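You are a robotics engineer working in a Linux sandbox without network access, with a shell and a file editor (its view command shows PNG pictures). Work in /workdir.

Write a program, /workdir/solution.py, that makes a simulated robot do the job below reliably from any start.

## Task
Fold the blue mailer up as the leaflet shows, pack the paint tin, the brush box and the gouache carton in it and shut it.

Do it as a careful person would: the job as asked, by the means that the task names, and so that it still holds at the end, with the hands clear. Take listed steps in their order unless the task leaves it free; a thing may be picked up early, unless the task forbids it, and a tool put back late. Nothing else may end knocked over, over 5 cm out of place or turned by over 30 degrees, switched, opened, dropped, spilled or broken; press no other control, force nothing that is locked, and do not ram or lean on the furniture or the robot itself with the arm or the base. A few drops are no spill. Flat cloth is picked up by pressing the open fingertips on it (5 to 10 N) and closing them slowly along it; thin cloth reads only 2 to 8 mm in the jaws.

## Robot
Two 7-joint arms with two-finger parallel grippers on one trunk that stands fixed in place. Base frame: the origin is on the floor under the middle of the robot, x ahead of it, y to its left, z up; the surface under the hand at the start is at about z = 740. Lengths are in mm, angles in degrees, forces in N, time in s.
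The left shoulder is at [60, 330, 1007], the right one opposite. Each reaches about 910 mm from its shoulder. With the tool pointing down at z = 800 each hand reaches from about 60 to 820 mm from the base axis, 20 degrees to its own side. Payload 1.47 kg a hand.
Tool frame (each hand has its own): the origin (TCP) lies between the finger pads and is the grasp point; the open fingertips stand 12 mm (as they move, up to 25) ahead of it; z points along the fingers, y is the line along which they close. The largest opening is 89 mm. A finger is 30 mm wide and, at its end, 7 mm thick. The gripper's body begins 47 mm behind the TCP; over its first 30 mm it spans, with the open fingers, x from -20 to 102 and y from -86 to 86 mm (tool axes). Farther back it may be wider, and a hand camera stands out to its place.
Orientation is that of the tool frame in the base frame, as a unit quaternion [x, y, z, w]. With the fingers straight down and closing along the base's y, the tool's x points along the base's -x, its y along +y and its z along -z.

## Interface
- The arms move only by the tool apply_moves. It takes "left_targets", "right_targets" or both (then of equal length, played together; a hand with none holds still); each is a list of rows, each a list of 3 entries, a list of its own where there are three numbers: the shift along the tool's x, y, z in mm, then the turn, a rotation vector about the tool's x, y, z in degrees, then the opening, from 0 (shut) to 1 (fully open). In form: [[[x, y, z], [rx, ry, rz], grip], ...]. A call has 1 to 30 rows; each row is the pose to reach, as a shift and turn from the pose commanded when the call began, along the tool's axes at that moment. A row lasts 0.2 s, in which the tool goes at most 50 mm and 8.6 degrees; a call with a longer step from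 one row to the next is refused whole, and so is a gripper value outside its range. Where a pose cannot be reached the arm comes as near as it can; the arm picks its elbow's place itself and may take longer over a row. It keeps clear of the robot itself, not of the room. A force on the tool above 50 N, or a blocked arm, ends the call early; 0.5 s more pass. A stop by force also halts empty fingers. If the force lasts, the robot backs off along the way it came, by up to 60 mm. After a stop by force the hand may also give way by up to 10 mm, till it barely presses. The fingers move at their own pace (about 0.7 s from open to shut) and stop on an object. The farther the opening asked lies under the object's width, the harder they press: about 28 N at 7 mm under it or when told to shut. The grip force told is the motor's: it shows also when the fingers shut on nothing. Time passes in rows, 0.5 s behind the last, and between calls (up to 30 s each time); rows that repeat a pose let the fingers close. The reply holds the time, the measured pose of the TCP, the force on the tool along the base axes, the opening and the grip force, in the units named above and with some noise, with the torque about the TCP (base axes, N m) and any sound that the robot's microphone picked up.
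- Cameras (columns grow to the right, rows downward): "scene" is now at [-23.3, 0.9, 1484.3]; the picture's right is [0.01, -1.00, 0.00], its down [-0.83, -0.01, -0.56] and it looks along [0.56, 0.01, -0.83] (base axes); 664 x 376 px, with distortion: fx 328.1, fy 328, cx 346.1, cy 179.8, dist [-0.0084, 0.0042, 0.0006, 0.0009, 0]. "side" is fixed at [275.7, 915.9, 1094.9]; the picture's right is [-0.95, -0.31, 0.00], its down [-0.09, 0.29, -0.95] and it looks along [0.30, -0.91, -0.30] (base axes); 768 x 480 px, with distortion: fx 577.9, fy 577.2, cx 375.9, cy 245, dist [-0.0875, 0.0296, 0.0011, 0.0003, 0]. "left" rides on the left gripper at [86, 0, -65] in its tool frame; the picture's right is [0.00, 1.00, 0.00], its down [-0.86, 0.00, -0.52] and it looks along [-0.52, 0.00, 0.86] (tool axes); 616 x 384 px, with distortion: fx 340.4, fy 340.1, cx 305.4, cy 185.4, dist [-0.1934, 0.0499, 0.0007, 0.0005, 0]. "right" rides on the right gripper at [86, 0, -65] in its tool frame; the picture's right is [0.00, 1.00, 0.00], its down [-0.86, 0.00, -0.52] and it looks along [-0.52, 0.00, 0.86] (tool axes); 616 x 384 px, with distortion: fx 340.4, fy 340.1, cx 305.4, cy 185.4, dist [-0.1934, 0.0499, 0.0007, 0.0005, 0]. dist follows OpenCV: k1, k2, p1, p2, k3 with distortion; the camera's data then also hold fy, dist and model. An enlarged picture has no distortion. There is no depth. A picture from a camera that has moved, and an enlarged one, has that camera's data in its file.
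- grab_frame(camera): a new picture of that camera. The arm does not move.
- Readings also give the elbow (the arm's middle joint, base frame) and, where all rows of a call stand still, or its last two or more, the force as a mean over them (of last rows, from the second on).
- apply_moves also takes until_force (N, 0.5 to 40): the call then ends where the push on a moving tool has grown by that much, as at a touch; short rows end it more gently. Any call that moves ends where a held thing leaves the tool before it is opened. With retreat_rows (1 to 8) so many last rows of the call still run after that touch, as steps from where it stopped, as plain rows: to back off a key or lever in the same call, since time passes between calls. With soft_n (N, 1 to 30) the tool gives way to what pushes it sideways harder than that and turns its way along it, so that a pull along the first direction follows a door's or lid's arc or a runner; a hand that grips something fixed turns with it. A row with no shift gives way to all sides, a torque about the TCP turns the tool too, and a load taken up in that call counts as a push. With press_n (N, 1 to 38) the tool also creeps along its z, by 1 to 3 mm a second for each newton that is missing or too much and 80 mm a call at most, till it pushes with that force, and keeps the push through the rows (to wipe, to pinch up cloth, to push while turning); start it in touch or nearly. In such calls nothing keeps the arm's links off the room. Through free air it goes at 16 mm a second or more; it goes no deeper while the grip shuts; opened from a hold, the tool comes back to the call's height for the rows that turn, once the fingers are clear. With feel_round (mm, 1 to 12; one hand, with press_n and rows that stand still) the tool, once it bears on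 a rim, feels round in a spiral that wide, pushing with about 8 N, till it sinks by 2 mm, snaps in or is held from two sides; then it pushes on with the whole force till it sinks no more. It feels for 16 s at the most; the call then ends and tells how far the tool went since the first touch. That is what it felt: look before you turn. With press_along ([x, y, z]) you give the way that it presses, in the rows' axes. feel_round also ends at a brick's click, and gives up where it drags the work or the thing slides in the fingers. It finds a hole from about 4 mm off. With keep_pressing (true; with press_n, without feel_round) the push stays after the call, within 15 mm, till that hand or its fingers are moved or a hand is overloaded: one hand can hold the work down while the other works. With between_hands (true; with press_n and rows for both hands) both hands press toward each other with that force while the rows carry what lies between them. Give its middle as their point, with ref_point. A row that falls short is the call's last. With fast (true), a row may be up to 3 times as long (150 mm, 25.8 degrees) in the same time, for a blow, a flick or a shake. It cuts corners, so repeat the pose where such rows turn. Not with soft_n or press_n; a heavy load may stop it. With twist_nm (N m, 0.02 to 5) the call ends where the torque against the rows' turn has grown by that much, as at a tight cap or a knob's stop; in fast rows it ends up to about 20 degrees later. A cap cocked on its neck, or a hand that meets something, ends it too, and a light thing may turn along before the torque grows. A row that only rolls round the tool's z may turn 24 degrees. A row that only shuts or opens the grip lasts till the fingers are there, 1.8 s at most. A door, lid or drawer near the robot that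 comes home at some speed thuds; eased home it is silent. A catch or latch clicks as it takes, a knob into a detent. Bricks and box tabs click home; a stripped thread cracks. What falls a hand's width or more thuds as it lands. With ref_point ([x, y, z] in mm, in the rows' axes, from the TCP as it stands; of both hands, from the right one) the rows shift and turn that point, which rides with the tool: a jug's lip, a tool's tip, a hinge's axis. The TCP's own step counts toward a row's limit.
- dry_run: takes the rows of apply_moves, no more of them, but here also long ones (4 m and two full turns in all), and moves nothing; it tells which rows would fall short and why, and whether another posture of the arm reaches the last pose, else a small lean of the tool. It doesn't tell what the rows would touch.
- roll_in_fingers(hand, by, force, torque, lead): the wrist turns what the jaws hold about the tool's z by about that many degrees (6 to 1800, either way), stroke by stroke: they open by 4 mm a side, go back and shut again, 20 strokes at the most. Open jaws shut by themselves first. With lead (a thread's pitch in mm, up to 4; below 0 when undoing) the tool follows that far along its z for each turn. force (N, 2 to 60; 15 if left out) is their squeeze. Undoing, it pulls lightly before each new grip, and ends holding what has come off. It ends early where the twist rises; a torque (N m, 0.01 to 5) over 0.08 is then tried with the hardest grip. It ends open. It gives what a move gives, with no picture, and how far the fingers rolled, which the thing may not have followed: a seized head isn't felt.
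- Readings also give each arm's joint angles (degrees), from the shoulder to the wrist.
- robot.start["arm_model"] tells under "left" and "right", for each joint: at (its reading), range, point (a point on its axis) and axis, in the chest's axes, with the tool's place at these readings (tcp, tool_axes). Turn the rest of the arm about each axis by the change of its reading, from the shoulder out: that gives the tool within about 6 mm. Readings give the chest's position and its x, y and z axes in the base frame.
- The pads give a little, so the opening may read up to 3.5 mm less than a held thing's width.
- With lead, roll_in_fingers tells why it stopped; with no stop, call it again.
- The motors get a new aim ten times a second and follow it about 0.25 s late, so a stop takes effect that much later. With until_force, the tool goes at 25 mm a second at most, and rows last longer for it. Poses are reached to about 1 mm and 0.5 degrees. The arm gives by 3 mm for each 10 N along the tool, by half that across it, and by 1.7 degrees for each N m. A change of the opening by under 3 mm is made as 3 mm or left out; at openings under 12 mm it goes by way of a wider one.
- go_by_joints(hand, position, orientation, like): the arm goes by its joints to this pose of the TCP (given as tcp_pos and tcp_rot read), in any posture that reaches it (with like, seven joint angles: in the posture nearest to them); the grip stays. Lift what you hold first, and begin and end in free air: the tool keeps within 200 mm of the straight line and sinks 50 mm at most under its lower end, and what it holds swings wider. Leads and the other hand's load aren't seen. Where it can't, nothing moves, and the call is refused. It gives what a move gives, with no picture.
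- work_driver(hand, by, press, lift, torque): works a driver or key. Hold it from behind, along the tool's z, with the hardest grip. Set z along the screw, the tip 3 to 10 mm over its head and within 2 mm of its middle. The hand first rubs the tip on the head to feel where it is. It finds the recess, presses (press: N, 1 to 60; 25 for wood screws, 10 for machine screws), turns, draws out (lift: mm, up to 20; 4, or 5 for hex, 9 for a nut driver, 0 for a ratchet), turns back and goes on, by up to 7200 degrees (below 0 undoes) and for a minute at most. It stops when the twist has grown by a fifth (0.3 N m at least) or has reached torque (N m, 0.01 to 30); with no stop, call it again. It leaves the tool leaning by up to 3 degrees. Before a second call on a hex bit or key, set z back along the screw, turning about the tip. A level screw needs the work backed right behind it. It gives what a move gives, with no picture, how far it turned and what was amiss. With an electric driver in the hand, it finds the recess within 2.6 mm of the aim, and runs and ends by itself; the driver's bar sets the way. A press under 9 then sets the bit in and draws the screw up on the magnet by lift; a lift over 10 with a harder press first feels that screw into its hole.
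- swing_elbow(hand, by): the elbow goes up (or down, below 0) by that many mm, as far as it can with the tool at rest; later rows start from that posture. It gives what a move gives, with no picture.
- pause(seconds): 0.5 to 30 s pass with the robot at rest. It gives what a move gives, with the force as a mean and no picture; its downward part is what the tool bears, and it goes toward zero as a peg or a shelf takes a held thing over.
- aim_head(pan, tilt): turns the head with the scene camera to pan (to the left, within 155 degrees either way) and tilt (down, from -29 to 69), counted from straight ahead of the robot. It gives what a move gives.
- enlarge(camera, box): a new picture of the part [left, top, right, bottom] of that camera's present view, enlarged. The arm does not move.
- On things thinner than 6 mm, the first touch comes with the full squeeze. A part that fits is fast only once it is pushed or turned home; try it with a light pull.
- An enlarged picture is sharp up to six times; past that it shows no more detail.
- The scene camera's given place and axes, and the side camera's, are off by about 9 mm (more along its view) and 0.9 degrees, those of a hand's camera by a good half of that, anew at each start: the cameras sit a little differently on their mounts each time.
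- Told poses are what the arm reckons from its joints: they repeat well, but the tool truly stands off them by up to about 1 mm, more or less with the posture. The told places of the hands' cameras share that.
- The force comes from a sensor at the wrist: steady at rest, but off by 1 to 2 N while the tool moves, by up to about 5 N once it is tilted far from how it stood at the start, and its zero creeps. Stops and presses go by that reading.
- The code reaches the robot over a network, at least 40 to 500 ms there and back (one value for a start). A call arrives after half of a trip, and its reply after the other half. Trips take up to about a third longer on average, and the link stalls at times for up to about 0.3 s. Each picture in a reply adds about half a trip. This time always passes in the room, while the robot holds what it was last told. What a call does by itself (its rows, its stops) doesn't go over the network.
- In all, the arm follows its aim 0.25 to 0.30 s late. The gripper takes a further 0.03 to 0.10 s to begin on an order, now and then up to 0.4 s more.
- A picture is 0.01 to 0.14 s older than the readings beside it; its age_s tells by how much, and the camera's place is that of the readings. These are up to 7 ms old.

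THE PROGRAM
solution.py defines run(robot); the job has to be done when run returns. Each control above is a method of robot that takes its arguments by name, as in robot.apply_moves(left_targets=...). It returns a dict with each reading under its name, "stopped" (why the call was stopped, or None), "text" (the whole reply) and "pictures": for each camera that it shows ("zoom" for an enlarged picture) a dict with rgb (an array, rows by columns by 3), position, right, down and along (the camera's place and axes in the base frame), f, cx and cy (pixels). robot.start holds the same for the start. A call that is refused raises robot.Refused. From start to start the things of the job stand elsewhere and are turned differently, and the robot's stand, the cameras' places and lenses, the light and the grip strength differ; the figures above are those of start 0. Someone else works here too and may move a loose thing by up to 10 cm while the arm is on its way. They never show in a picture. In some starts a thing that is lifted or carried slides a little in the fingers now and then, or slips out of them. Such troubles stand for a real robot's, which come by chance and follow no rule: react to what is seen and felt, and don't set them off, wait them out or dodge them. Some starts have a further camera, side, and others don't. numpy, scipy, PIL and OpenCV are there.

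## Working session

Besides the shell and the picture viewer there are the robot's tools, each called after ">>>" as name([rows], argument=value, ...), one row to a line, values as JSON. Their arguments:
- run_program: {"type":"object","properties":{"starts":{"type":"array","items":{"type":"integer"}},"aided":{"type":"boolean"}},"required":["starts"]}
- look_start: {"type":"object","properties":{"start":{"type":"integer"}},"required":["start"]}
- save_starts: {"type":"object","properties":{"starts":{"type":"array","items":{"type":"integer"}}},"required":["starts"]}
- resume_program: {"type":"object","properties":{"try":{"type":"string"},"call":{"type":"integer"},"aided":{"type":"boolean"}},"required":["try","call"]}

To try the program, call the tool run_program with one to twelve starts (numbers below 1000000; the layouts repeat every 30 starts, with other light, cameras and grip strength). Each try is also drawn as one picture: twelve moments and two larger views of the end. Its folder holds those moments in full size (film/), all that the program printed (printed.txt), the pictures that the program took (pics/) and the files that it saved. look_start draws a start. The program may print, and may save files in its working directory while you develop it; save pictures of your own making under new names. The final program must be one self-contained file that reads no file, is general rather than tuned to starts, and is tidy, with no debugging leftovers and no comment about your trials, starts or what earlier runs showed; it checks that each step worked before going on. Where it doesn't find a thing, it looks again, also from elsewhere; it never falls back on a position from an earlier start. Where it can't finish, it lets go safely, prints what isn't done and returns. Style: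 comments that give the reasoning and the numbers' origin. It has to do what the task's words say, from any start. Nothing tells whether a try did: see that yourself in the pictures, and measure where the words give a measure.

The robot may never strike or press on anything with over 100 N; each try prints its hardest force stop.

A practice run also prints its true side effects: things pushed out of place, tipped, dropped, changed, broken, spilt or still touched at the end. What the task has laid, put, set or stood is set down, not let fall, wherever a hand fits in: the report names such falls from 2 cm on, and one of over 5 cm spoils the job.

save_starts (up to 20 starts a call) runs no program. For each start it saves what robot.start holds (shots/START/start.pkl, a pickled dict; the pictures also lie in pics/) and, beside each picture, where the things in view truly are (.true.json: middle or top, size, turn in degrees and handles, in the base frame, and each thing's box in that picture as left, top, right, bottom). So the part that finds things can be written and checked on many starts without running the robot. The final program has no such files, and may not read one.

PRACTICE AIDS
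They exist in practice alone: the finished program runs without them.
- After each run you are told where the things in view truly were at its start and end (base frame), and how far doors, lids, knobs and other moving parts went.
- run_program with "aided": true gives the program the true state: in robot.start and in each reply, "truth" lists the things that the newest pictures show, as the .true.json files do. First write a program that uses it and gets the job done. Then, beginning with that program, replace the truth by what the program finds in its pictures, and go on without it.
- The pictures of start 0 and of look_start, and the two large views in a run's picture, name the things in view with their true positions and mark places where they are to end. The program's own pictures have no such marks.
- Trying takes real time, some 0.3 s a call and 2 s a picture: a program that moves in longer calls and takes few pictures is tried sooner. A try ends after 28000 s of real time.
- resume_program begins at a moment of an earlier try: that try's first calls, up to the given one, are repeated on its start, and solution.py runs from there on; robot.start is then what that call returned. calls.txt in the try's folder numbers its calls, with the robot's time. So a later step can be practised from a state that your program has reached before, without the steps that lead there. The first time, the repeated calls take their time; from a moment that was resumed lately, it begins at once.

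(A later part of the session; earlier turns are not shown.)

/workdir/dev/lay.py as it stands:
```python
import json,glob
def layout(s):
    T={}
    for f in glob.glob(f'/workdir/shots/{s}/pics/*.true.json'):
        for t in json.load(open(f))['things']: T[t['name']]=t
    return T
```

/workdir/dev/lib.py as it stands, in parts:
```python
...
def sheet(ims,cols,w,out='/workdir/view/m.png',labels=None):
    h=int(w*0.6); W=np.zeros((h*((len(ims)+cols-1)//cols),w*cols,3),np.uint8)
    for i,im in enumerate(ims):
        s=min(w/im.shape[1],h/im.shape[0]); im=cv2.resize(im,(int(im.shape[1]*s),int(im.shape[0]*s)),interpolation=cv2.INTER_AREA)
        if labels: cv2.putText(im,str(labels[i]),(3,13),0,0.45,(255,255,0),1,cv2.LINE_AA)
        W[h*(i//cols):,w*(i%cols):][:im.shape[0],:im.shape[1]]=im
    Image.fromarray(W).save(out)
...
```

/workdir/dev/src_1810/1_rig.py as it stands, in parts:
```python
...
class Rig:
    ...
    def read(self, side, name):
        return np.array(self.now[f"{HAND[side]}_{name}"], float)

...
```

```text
truly, at the start (base frame, mm): blue mailer middle [387.0, 173.0, 741.0], turned -83.0 degrees; paint tin middle [404.0, -252.0, 757.0], turned 25.0 degrees; blue mailer inside top [391.0, 174.0, 743.0], turned -83.0 degrees; brush box middle [437.0, -322.0, 757.0], turned 25.0 degrees; gouache carton middle [465.0, -383.0, 757.0], turned 25.0 degrees; goods board middle [433.0, -315.0, 744.0], turned 25.0 degrees; blue mailer back wall middle [483.0, 185.0, 741.0], turned to -0.0 degrees (shut 90.0, open 0.0); blue mailer right back ear middle [497.0, 58.0, 741.0], turned to 0.0 degrees (shut 90.0, open 0.0); blue mailer right outer wall middle [404.0, 36.0, 741.0], turned to 0.0 degrees (shut 90.0, open 0.0); blue mailer lid middle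 [576.0, 197.0, 741.0], turned to -0.0 degrees (shut 90.0, open 0.0); blue mailer front wall middle [292.0, 162.0, 741.0], turned to 0.0 degrees (shut 90.0, open 0.0); blue mailer right wall top middle [409.0, -1.0, 741.0], turned to 0.0 degrees (shut 90.0, open 0.0); blue mailer right lid wing middle [591.0, 80.0, 741.0], turned to 0.0 degrees (shut 90.0, open 0.0); blue mailer left back ear middle [465.0, 312.0, 741.0], turned to 0.0 degrees (shut 90.0, open 0.0); blue mailer right front ear middle [309.0, 35.0, 741.0], turned to -0.0 degrees (shut 90.0, open 0.0); blue mailer left outer wall middle [370.0, 310.0, 741.0], turned to 0.0 degrees (shut 90.0, open 0.0)
truly, at the end (base frame, mm): blue mailer middle [458.0, 140.0, 741.0], turned -93.0 degrees; paint tin middle [457.0, 140.0, 751.0], turned 87.0 degrees; blue mailer inside top [462.0, 140.0, 743.0], turned -93.0 degrees; brush box middle [458.0, 143.0, 767.0], turned 87.0 degrees; gouache carton middle [457.0, 142.0, 783.0], turned 86.0 degrees; goods board middle [433.0, -315.0, 744.0], turned 25.0 degrees; blue mailer left wall top middle [463.0, 240.0, 810.0], turned to 93.2 degrees (shut 90.0, open 0.0); blue mailer left front ear middle [429.0, 242.0, 775.0], turned to 89.5 degrees (shut 90.0, open 0.0); blue mailer left outer wall middle [464.0, 244.0, 776.0], turned to 89.6 degrees (shut 90.0, open 0.0); blue mailer left lid wing middle [464.0, 232.0, 782.0], turned to 89.2 degrees (shut 90.0, open 0.0); blue mailer left inner wall middle [463.0, 236.0, 776.0], turned to 86.2 degrees (shut 90.0, open 0.0); blue mailer left back ear middle [497.0, 238.0, 774.0], turned to 89.6 degrees (shut 90.0, open 0.0); blue mailer lid middle [458.0, 140.0, 808.0], turned to 91.1 degrees (shut 90.0, open 0.0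); blue mailer right wall top middle [452.0, 40.0, 811.0], turned to 89.2 degrees (shut 90.0, open 0.0); blue mailer front wall middle [396.0, 144.0, 776.0], turned to 89.3 degrees (shut 90.0, open 0.0); blue mailer tuck flap middle [399.0, 144.0, 775.0], turned to 88.5 degrees (shut 90.0, open 0.0)
truly, parts that move: blue mailer back wall turns from 90 (shut) to 0 (open) degrees: -0 at the start, -0 to 94.5 on the way, 91.1 at the end; blue mailer right back ear turns from 90 (shut) to 0 (open) degrees: 0 at the start, -26 to 138 on the way, 89.5 at the end; blue mailer right outer wall turns from 90 (shut) to 0 (open) degrees: 0 at the start, 0 to 90.3 on the way, 89.6 at the end; blue mailer lid turns from 90 (shut) to 0 (open) degrees: -0 at the start, -94 to 91.1 on the way, 91.1 at the end; blue mailer front wall turns from 90 (shut) to 0 (open) degrees: 0 at the start, 0 to 105.3 on the way, 89.3 at the end; blue mailer right wall top turns from 90 (shut) to 0 (open) degrees: 0 at the start, 0 to 91.2 on the way, 89.2 at the end; blue mailer right lid wing turns from 90 (shut) to 0 (open) degrees: 0 at the start, 0 to 172 on the way, 89.2 at the end; blue mailer left back ear turns from 90 (shut) to 0 (open) degrees: 0 at the start, -51.5 to 138.7 on the way, 89.6 at the end
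The mailer is folded, packed and shut.

start 166: the program ran to its end; ended at 791 s after 342 calls; force stops 0; side effects: none; picture: runs/113_start166/film.png
truly, at the start (base frame, mm): blue mailer middle [452.0, 117.0, 741.0], turned -150.0 degrees; paint tin middle [398.0, -225.0, 757.0], turned 7.0 degrees; blue mailer inside top [454.0, 113.0, 743.0], turned -150.0 degrees; brush box middle [407.0, -302.0, 757.0], turned 7.0 degrees; gouache carton middle [415.0, -369.0, 757.0], turned 7.0 degrees; blue mailer front wall middle [405.0, 200.0, 741.0], turned to 0.0 degrees (shut 90.0, open 0.0); blue mailer back wall middle [500.0, 33.0, 741.0], turned to -0.0 degrees (shut 90.0, open 0.0); blue mailer right outer wall middle [332.0, 48.0, 741.0], turned to 0.0 degrees (shut 90.0, open 0.0); blue mailer left outer wall middle [572.0, 185.0, 741.0], turned to 0.0 degrees (shut 90.0, open 0.0); blue mailer right front ear middle [295.0, 136.0, 741.0], turned to -0.0 degrees (shut 90.0, open 0.0); blue mailer left front ear middle [516.0, 262.0, 741.0], turned to -0.0 degrees (shut 90.0, open 0.0); blue mailer right back ear middle [388.0, -29.0, 741.0], turned to 0.0 degrees (shut 90.0, open 0.0); blue mailer left back ear middle [610.0, 98.0, 741.0], turned to 0.0 degrees (shut 90.0, open 0.0); blue mailer right wall top middle [299.0, 30.0, 741.0], turned to 0.0 degrees (shut 90.0, open 0.0); blue mailer left wall top middle [605.0, 204.0, 741.0], turned to 0.0 degrees (shut 90.0, open 0.0); blue mailer lid middle [546.0, -49.0, 741.0], turned to 0.0 degrees (shut 90.0, open 0.0)
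truly, at the end (base frame, mm): blue mailer middle [461.0, 140.0, 741.0], turned -94.0 degrees; paint tin middle [463.0, 139.0, 751.0], turned 87.0 degrees; blue mailer inside top [465.0, 140.0, 743.0], turned -94.0 degrees; brush box middle [407.0, -302.0, 757.0], turned 7.0 degrees; gouache carton middle [415.0, -369.0, 757.0], turned 7.0 degrees; goods board middle [406.0, -294.0, 744.0], turned 7.0 degrees; blue mailer left wall top middle [467.0, 240.0, 810.0], turned to 92.7 degrees (shut 90.0, open 0.0); blue mailer left front ear middle [433.0, 242.0, 775.0], turned to 89.5 degrees (shut 90.0, open 0.0); blue mailer left lid wing middle [581.0, 251.0, 844.0], turned to -1.2 degrees (shut 90.0, open 0.0); blue mailer left outer wall middle [467.0, 243.0, 776.0], turned to 89.6 degrees (shut 90.0, open 0.0); blue mailer left inner wall middle [467.0, 236.0, 776.0], turned to 86.7 degrees (shut 90.0, open 0.0); blue mailer left back ear middle [501.0, 238.0, 775.0], turned to 89.5 degrees (shut 90.0, open 0.0); blue mailer right lid wing middle [566.0, 15.0, 844.0], turned to 0.0 degrees (shut 90.0, open 0.0); blue mailer right wall top middle [455.0, 40.0, 811.0], turned to 89.5 degrees (shut 90.0, open 0.0); blue mailer front wall middle [399.0, 144.0, 776.0], turned to 89.8 degrees (shut 90.0, open 0.0); blue mailer lid middle [573.0, 133.0, 844.0], turned to -55.0 degrees (shut 90.0, open 0.0)
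truly, parts that move: blue mailer front wall turns from 90 (shut) to 0 (open) degrees: 0 at the start, 0 to 106.2 on the way, 89.8 at the end; blue mailer back wall turns from 90 (shut) to 0 (open) degrees: -0 at the start, -0 to 102.9 on the way, 89 at the end; blue mailer right outer wall turns from 90 (shut) to 0 (open) degrees: 0 at the start, 0 to 90.3 on the way, 89.6 at the end; blue mailer left outer wall turns from 90 (shut) to 0 (open) degrees: 0 at the start, -0.1 to 90.2 on the way, 89.6 at the end; blue mailer right front ear turns from 90 (shut) to 0 (open) degrees: -0 at the start, -0.2 to 133.3 on the way, 89.5 at the end; blue mailer left front ear turns from 90 (shut) to 0 (open) degrees: -0 at the start, -0.1 to 139.4 on the way, 89.5 at the end; blue mailer right back ear turns from 90 (shut) to 0 (open) degrees: 0 at the start, -23.2 to 140.6 on the way, 89.5 at the end; blue mailer left back ear turns from 90 (shut) to 0 (open) degrees: 0 at the start, -46.7 to 140.8 on the way, 89.5 at the end
Trouble in packing the paint tin: the right hand lost what it held.
Trouble in packing the paint tin: the right hand lost what it held.
Trouble in packing the paint tin: the right hand lost what it held.
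Trouble in packing the paint tin: the paint tin does not lie as it should.
Trouble in packing the paint tin: the paint tin does not lie as it should.
Trouble in packing the paint tin: the paint tin does not lie as it should.
Not done: packing the paint tin, packing the brush box, packing the gouache carton, folding the tuck flap, folding the lid's wings, shutting the lid.

start 167: the program ran to its end; ended at 829 s after 390 calls; force stops 0; side effects: none; picture: runs/113_start167/film.png
truly, at the start (base frame, mm): blue mailer middle [405.0, 244.0, 741.0], turned -82.0 degrees; paint tin middle [563.0, -178.0, 757.0], turned -78.0 degrees; blue mailer inside top [409.0, 245.0, 743.0], turned -82.0 degrees; brush box middle [487.0, -194.0, 757.0], turned -78.0 degrees; gouache carton middle [421.0, -208.0, 757.0], turned -78.0 degrees; goods board middle [495.0, -193.0, 744.0], turned -78.0 degrees; blue mailer right outer wall middle [423.0, 108.0, 741.0], turned to 0.0 degrees (shut 90.0, open 0.0); blue mailer right back ear middle [515.0, 130.0, 741.0], turned to 0.0 degrees (shut 90.0, open 0.0); blue mailer back wall middle [500.0, 257.0, 741.0], turned to -0.0 degrees (shut 90.0, open 0.0); blue mailer right wall top middle [428.0, 70.0, 741.0], turned to 0.0 degrees (shut 90.0, open 0.0); blue mailer right front ear middle [328.0, 105.0, 741.0], turned to -0.0 degrees (shut 90.0, open 0.0); blue mailer front wall middle [310.0, 232.0, 741.0], turned to 0.0 degrees (shut 90.0, open 0.0); blue mailer right inner wall middle [433.0, 33.0, 741.0], turned to 0.0 degrees (shut 90.0, open 0.0); blue mailer right lid wing middle [609.0, 153.0, 741.0], turned to 0.0 degrees (shut 90.0, open 0.0); blue mailer lid middle [593.0, 269.0, 741.0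], turned to 0.0 degrees (shut 90.0, open 0.0); blue mailer left outer wall middle [386.0, 381.0, 741.0], turned to 0.0 degrees (shut 90.0, open 0.0)
truly, at the end (base frame, mm): blue mailer middle [454.0, 142.0, 741.0], turned -94.0 degrees; paint tin middle [453.0, 142.0, 751.0], turned -94.0 degrees; blue mailer inside top [458.0, 142.0, 743.0], turned -94.0 degrees; brush box middle [453.0, 144.0, 767.0], turned -94.0 degrees; gouache carton middle [454.0, 143.0, 783.0], turned -94.0 degrees; goods board middle [495.0, -193.0, 744.0], turned -78.0 degrees; blue mailer left wall top middle [461.0, 242.0, 810.0], turned to 91.7 degrees (shut 90.0, open 0.0); blue mailer left front ear middle [426.0, 244.0, 775.0], turned to 89.5 degrees (shut 90.0, open 0.0); blue mailer left outer wall middle [461.0, 245.0, 776.0], turned to 89.6 degrees (shut 90.0, open 0.0); blue mailer left lid wing middle [461.0, 233.0, 782.0], turned to 92.0 degrees (shut 90.0, open 0.0); blue mailer left inner wall middle [460.0, 238.0, 776.0], turned to 87.7 degrees (shut 90.0, open 0.0); blue mailer left back ear middle [494.0, 240.0, 774.0], turned to 89.6 degrees (shut 90.0, open 0.0); blue mailer lid middle [454.0, 142.0, 808.0], turned to 91.1 degrees (shut 90.0, open 0.0); blue mailer front wall middle [392.0, 146.0, 776.0], turned to 89.3 degrees (shut 90.0, open 0.0); blue mailer tuck flap middle [395.0, 146.0, 775.0], turned to 88.5 degrees (shut 90.0, open 0.0); blue mailer right wall top middle [447.0, 42.0, 811.0], turned to 87.3 degrees (shut 90.0, open 0.0)
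truly, parts that move: blue mailer right outer wall turns from 90 (shut) to 0 (open) degrees: 0 at the start, 0 to 90.3 on the way, 89.6 at the end; blue mailer right back ear turns from 90 (shut) to 0 (open) degrees: 0 at the start, -22.1 to 139.1 on the way, 89.5 at the end; blue mailer back wall turns from 90 (shut) to 0 (open) degrees: -0 at the start, -0 to 93.9 on the way, 91.1 at the end; blue mailer right wall top turns from 90 (shut) to 0 (open) degrees: 0 at the start, 0 to 88.4 on the way, 87.3 at the end; blue mailer right front ear turns from 90 (shut) to 0 (open) degrees: -0 at the start, -0.1 to 140.5 on the way, 89.5 at the end; blue mailer front wall turns from 90 (shut) to 0 (open) degrees: 0 at the start, 0 to 105.1 on the way, 89.3 at the end; blue mailer right inner wall turns from 90 (shut) to 0 (open) degrees: 0 at the start, 0 to 111.6 on the way, 92.1 at the end; blue mailer right lid wing turns from 90 (shut) to 0 (open) degrees: 0 at the start, 0 to 172 on the way, 89.2 at the end
Trouble in packing the paint tin: the right hand lost what it held.
Trouble in packing the gouache carton: the gouache carton is not where it seemed to be.
The mailer is folded, packed and shut.

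start 169: the program ran to its end; ended at 724 s after 362 calls; force stops 0; side effects: none; picture: runs/113_start169/film.png
truly, at the start (base frame, mm): blue mailer middle [567.0, 269.0, 741.0], turned -76.0 degrees; paint tin middle [700.0, -169.0, 757.0], turned -75.0 degrees; blue mailer inside top [571.0, 270.0, 743.0], turned -76.0 degrees; brush box middle [625.0, -189.0, 757.0], turned -75.0 degrees; gouache carton middle [560.0, -206.0, 757.0], turned -75.0 degrees; goods board middle [632.0, -187.0, 744.0], turned -75.0 degrees; blue mailer front wall middle [474.0, 246.0, 741.0], turned to 0.0 degrees (shut 90.0, open 0.0); blue mailer left front ear middle [445.0, 371.0, 741.0], turned to -0.0 degrees (shut 90.0, open 0.0); blue mailer right inner wall middle [618.0, 62.0, 741.0], turned to 0.0 degrees (shut 90.0, open 0.0); blue mailer right front ear middle [506.0, 123.0, 741.0], turned to -0.0 degrees (shut 90.0, open 0.0); blue mailer right wall top middle [609.0, 99.0, 741.0], turned to 0.0 degrees (shut 90.0, open 0.0); blue mailer left outer wall middle [534.0, 403.0, 741.0], turned to 0.0 degrees (shut 90.0, open 0.0); blue mailer right outer wall middle [600.0, 135.0, 741.0], turned to 0.0 degrees (shut 90.0, open 0.0); blue mailer left wall top middle [525.0, 440.0, 741.0], turned to 0.0 degrees (shut 90.0, open 0.0); blue mailer back wall middle [661.0, 292.0, 741.0], turned to -0.0 degrees (shut 90.0, open 0.0); blue mailer left inner wall middle [516.0, 476.0, 741.0], turned to 0.0 degrees (shut 90.0, open 0.0)
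truly, at the end (base frame, mm): blue mailer middle [455.0, 141.0, 741.0], turned -94.0 degrees; paint tin middle [455.0, 142.0, 751.0], turned -94.0 degrees; blue mailer inside top [459.0, 141.0, 743.0], turned -94.0 degrees; brush box middle [456.0, 145.0, 767.0], turned -94.0 degrees; gouache carton middle [455.0, 144.0, 783.0], turned -94.0 degrees; blue mailer left wall top middle [463.0, 241.0, 810.0], turned to 92.6 degrees (shut 90.0, open 0.0); blue mailer left front ear middle [428.0, 243.0, 775.0], turned to 89.5 degrees (shut 90.0, open 0.0); blue mailer left outer wall middle [463.0, 244.0, 776.0], turned to 89.6 degrees (shut 90.0, open 0.0); blue mailer left lid wing middle [463.0, 233.0, 782.0], turned to 89.2 degrees (shut 90.0, open 0.0); blue mailer left inner wall middle [462.0, 237.0, 776.0], turned to 86.8 degrees (shut 90.0, open 0.0); blue mailer left back ear middle [496.0, 239.0, 774.0], turned to 89.6 degrees (shut 90.0, open 0.0); goods board middle [632.0, -187.0, 744.0], turned -75.0 degrees; blue mailer lid middle [456.0, 141.0, 808.0], turned to 91.1 degrees (shut 90.0, open 0.0); blue mailer front wall middle [394.0, 146.0, 776.0], turned to 89.3 degrees (shut 90.0, open 0.0); blue mailer right wall top middle [448.0, 41.0, 811.0], turned to 87.4 degrees (shut 90.0, open 0.0); blue mailer tuck flap middle [397.0, 145.0, 775.0], turned to 88.5 degrees (shut 90.0, open 0.0)
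truly, parts that move: blue mailer front wall turns from 90 (shut) to 0 (open) degrees: 0 at the start, 0 to 104.7 on the way, 89.3 at the end; blue mailer left front ear turns from 90 (shut) to 0 (open) degrees: -0 at the start, -0 to 139.3 on the way, 89.5 at the end; blue mailer right inner wall turns from 90 (shut) to 0 (open) degrees: 0 at the start, 0 to 110.5 on the way, 92 at the end; blue mailer right front ear turns from 90 (shut) to 0 (open) degrees: -0 at the start, -0.3 to 137.9 on the way, 89.5 at the end; blue mailer right wall top turns from 90 (shut) to 0 (open) degrees: 0 at the start, 0 to 88 on the way, 87.4 at the end; blue mailer left outer wall turns from 90 (shut) to 0 (open) degrees: 0 at the start, 0 to 90.2 on the way, 89.6 at the end; blue mailer right outer wall turns from 90 (shut) to 0 (open) degrees: 0 at the start, 0 to 90.3 on the way, 89.6 at the end; blue mailer left wall top turns from 90 (shut) to 0 (open) degrees: 0 at the start, 0 to 98.1 on the way, 92.6 at the end
The mailer is folded, packed and shut.
```

```bash
cd /workdir; export OMP_NUM_THREADS=1; sed -n '225,345p' runs/113_start166/calls.txt | cut -c1-100 | awk '{printf "%s | ", $0} NR%4==0{print ""}'; echo; ls runs/113_start166/pics/*.png | sed 's/.*\///' | tail -62 | tr '\n' ' '; python3 - <<'P'
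exec(open('dev/lib.py').read())
F=[f for f in sorted(glob.glob('runs/113_start166/pics/*.png')) if 'scene' not in f][-30:]
sheet([np.array(Image.open(f).convert('RGB')) for f in F],5,380,labels=[f.split('/')[-1] for f in F])
P
```

```text
225 538.9 s apply_moves | 226 540.5 s apply_moves | 227 541.8 s apply_moves | 228 544.0 s go_by_joints | 
229 544.3 s enlarge | 230 545.1 s grab_frame | 231 545.9 s enlarge | 232 549.1 s apply_moves | 
233 551.7 s go_by_joints | 234 553.0 s apply_moves | 235 553.4 s grab_frame | 236 555.8 s apply_moves | 
237 556.1 s grab_frame | 238 558.2 s apply_moves | 239 559.9 s apply_moves | 240 561.7 s apply_moves | 
241 563.5 s apply_moves | 242 565.0 s apply_moves | 243 566.7 s apply_moves | 244 568.0 s apply_moves | 
245 570.4 s go_by_joints | 246 570.7 s enlarge | 247 576.8 s go_by_joints | 248 578.2 s pause | 
249 578.5 s grab_frame | 250 584.3 s go_by_joints | 251 587.3 s apply_moves | 252 590.3 s go_by_joints | 
253 591.6 s apply_moves | 254 591.9 s grab_frame | 255 594.3 s apply_moves | 256 594.7 s grab_frame | 
257 596.9 s apply_moves | 258 598.6 s apply_moves | 259 600.6 s apply_moves | 260 602.3 s apply_moves | 
261 603.8 s apply_moves | 262 605.5 s apply_moves | 263 606.8 s apply_moves | 264 609.0 s go_by_joints | 
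265 609.5 s enlarge | 266 615.5 s go_by_joints | 267 616.8 s pause | 268 617.2 s grab_frame | 
269 623.0 s go_by_joints | 270 626.1 s apply_moves | 271 629.1 s go_by_joints | 272 630.4 s apply_moves | 
273 630.8 s grab_frame | 274 633.1 s apply_moves | 275 633.5 s grab_frame | 276 635.8 s apply_moves | 
277 637.4 s apply_moves | 278 639.4 s apply_moves | 279 644.9 s apply_moves | 280 645.3 s enlarge | 
281 651.1 s apply_moves | 282 652.3 s apply_moves | 283 653.6 s apply_moves | 284 655.1 s apply_moves | 
285 658.2 s go_by_joints | 286 658.7 s enlarge | 287 664.7 s go_by_joints | 288 666.0 s pause | 
289 666.4 s grab_frame | 290 672.2 s go_by_joints | 291 673.0 s enlarge | 292 679.0 s go_by_joints | 
293 680.4 s pause | 294 680.8 s grab_frame | 295 686.7 s go_by_joints | 296 688.9 s apply_moves | 
297 692.8 s go_by_joints | 298 695.0 s apply_moves | 299 695.3 s grab_frame | 300 697.3 s apply_moves | 
301 697.6 s grab_frame | 302 699.6 s apply_moves | 303 701.3 s apply_moves | 304 703.1 s apply_moves | 
305 705.0 s apply_moves | 306 705.4 s enlarge | 307 711.1 s apply_moves | 308 712.6 s apply_moves | 
309 713.9 s apply_moves | 310 715.4 s apply_moves | 311 718.1 s go_by_joints | 312 718.6 s enlarge | 
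313 724.6 s go_by_joints | 314 725.9 s pause | 315 726.4 s grab_frame | 316 732.2 s go_by_joints | 
317 732.9 s enlarge | 318 739.1 s go_by_joints | 319 740.5 s pause | 320 740.8 s grab_frame | 
321 746.7 s go_by_joints | 322 748.7 s apply_moves | 323 751.9 s go_by_joints | 324 753.3 s apply_moves | 
325 753.7 s grab_frame | 326 755.8 s apply_moves | 327 756.1 s grab_frame | 328 758.2 s apply_moves | 
329 759.9 s apply_moves | 330 761.9 s apply_moves | 331 763.7 s apply_moves | 332 764.0 s enlarge | 
333 769.8 s apply_moves | 334 771.0 s apply_moves | 335 772.3 s apply_moves | 336 773.9 s apply_moves | 
337 776.9 s go_by_joints | 338 777.2 s enlarge | 339 783.3 s go_by_joints | 340 784.7 s pause | 
341 785.2 s grab_frame | 342 791.1 s go_by_joints | 
078_zoom.png 079_zoom.png 104_zoom.png 109_zoom.png 125_zoom.png 128_zoom.png 133_zoom.png 137_zoom.png 141_zoom.png 157_zoom.png 158_zoom.png 185_zoom.png 187_zoom.png 192_zoom.png 196_zoom.png 200_zoom.png 201_zoom.png 223_zoom.png 226_zoom.png 227_zoom.png 239_zoom.png 240_zoom.png 241_zoom.png 244_right.png 247_right.png 250_right.png 251_scene.png 253_zoom.png 254_scene.png 255_zoom.png 259_right.png 261_right.png 270_zoom.png 271_scene.png 272_zoom.png 276_right.png 278_right.png 287_zoom.png 291_right.png 296_right.png 298_right.png 308_zoom.png 311_right.png 316_right.png 318_right.png 324_zoom.png 330_zoom.png 333_right.png 335_zoom.png 339_right.png 344_right.png 346_right.png 351_zoom.png 358_zoom.png 361_right.png 363_zoom.png 366_right.png 372_right.png 374_right.png 379_zoom.png 385_zoom.png 388_right.png 
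```

View /workdir/view/m.png

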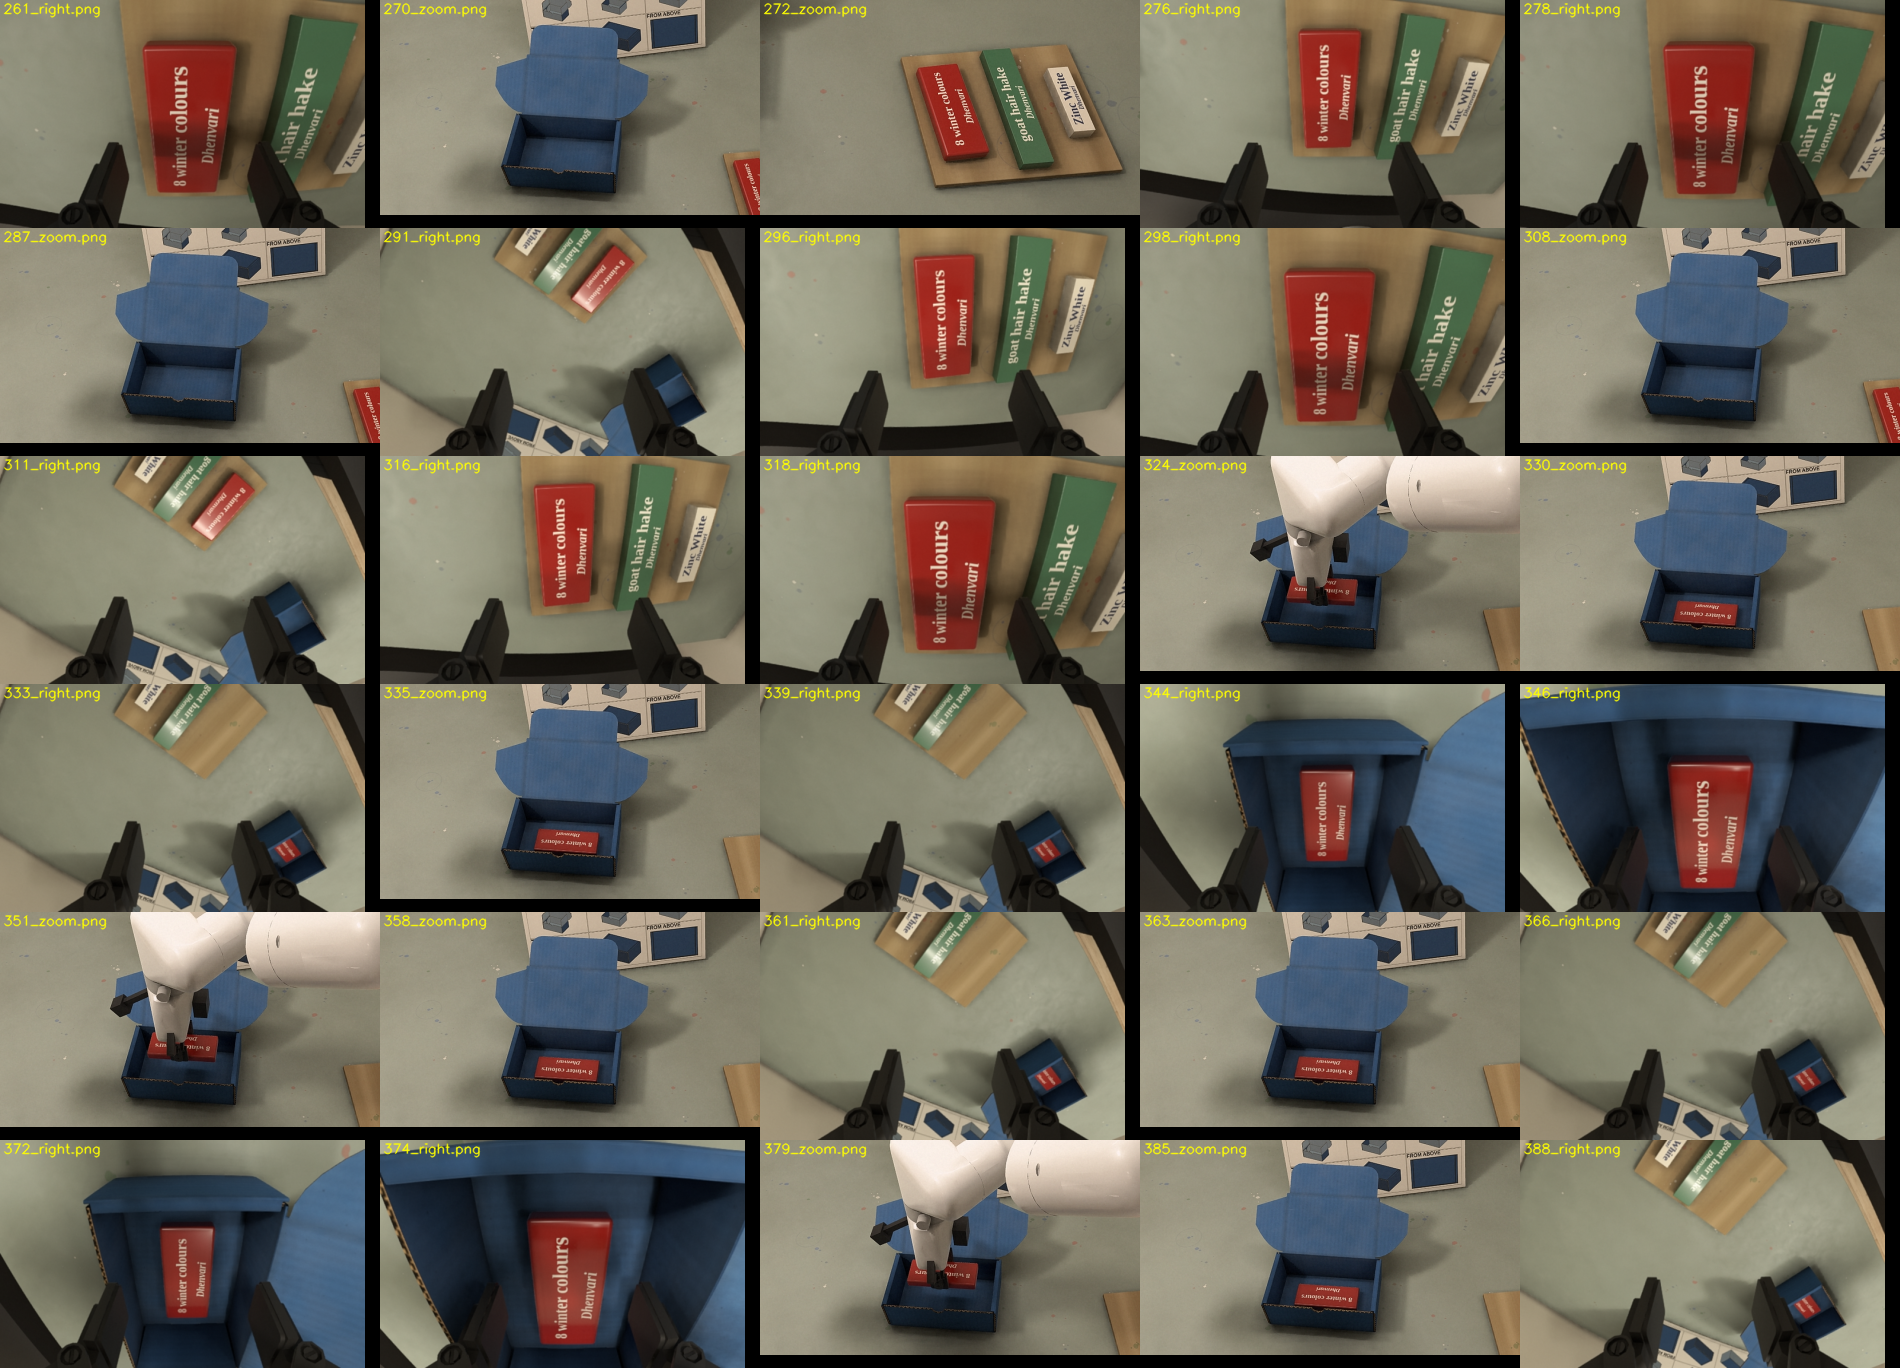

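```bash
cd /workdir; for d in runs/*_start*; do n=${d##*start}; k=$(grep -c "lost what it held" $d/printed.txt 2>/dev/null); done_=$(grep -c -E "packed and shut|Not done" $d/printed.txt 2>/dev/null); if [ "${k:-0}" -gt 0 ]; then echo "$((n%30)) $d $k $(grep "lost what it held" $d/printed.txt | sed 's/.*Trouble in //; s/: the.*//; s/packing the //' | tr '\n' ',')"; fi; done | sort -n; echo; ls -d runs/*_start{16,46,76,106,136,166} 2>/dev/null | while read d; do echo "$d: $(grep -E 'Trouble|packed and|Not done' $d/printed.txt | cut -c1-70 | tr '\n' '|' | cut -c1-300)"; done
```

```text
7 runs/081_start7 2 paint tin,brush box,
9 runs/096_start69 1 folding up the back wall,
9 runs/106_start99 1 paint tin,
16 runs/089_start46 1 gouache carton,
16 runs/101_start46 2 pack,drop,
16 runs/110_start136 2 paint tin,paint tin,
16 runs/113_start166 3 paint tin,paint tin,paint tin,
17 runs/080_start17 1 gouache carton,
17 runs/098_start77 1 paint tin,
17 runs/113_start167 1 paint tin,
19 runs/098_start79 1 paint tin,
23 runs/110_start143 1 gouache carton,
26 runs/081_start26 3 paint tin,paint tin,gouache carton,
29 runs/089_start59 1 paint tin,

runs/049_start16: 
runs/088_start16: The mailer is folded, packed and shut.|
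runs/089_start46: Trouble in packing the gouache carton: the right hand lost what it hel|The mailer is folded, packed and shut.|
runs/091_start46: Trouble in x: a pose was out of reach.|Not done: x.|
runs/092_start46: Trouble in pack: the gouache carton is not where it seemed to be.|Trouble in pack: the gouache carton is not where it seemed to be.|Trouble in pack: the gouache carton is not where it seemed to be.|Not done: pack.|
runs/093_start46: Trouble in pack: the right arm cannot reach there.|Trouble in pack: the right arm cannot reach there.|Trouble in pack: the right arm cannot reach there.|Trouble in pack: the right arm cannot reach there.|Trouble in pack: the right arm cannot reach there.|Not done: pack, far, drop, pack, folding the 
runs/094_start46: Trouble in far: the brush box does not lie as it should.|Trouble in far: the brush box does not lie as it should.|Trouble in folding the lid's wings: cut.|Trouble in folding the lid's wings: cut.|Trouble in folding the lid's wings: the right arm cannot reach there.|Trouble in folding the lid's wings
runs/095_start46: Trouble in folding the lid's wings: cut.|Trouble in shutting the lid: cut.|Trouble in shutting the lid: cut.|Trouble in shutting the lid: cut.|The mailer is folded, packed and shut.|
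runs/098_start76: The mailer is folded, packed and shut.|
runs/101_start46: Trouble in pack: the brush box is not where it seemed to be.|Trouble in pack: the brush box is not where it seemed to be.|Trouble in pack: the right hand lost what it held.|Trouble in drop: the right hand lost what it held.|Trouble in drop: stopped in row 11 (right hand): the arm was blocked; |Troub
runs/102_start46: The mailer is folded, packed and shut.|
runs/107_start76: Trouble in folding up the front wall: the front wall's edge does not c|Trouble in folding up the front wall: the front wall's edge does not c|Trouble in folding up the front wall: the front wall's edge does not c|Trouble in folding up the front wall: the front wall's edge does not c|Trouble in foldi
runs/110_start136: Trouble in packing the paint tin: the right hand lost what it held.|Trouble in packing the paint tin: the right hand lost what it held.|The mailer is folded, packed and shut.|
runs/113_start166: Trouble in packing the paint tin: the right hand lost what it held.|Trouble in packing the paint tin: the right hand lost what it held.|Trouble in packing the paint tin: the right hand lost what it held.|Trouble in packing the paint tin: the paint tin does not lie as it sho|Trouble in packing the pa
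```

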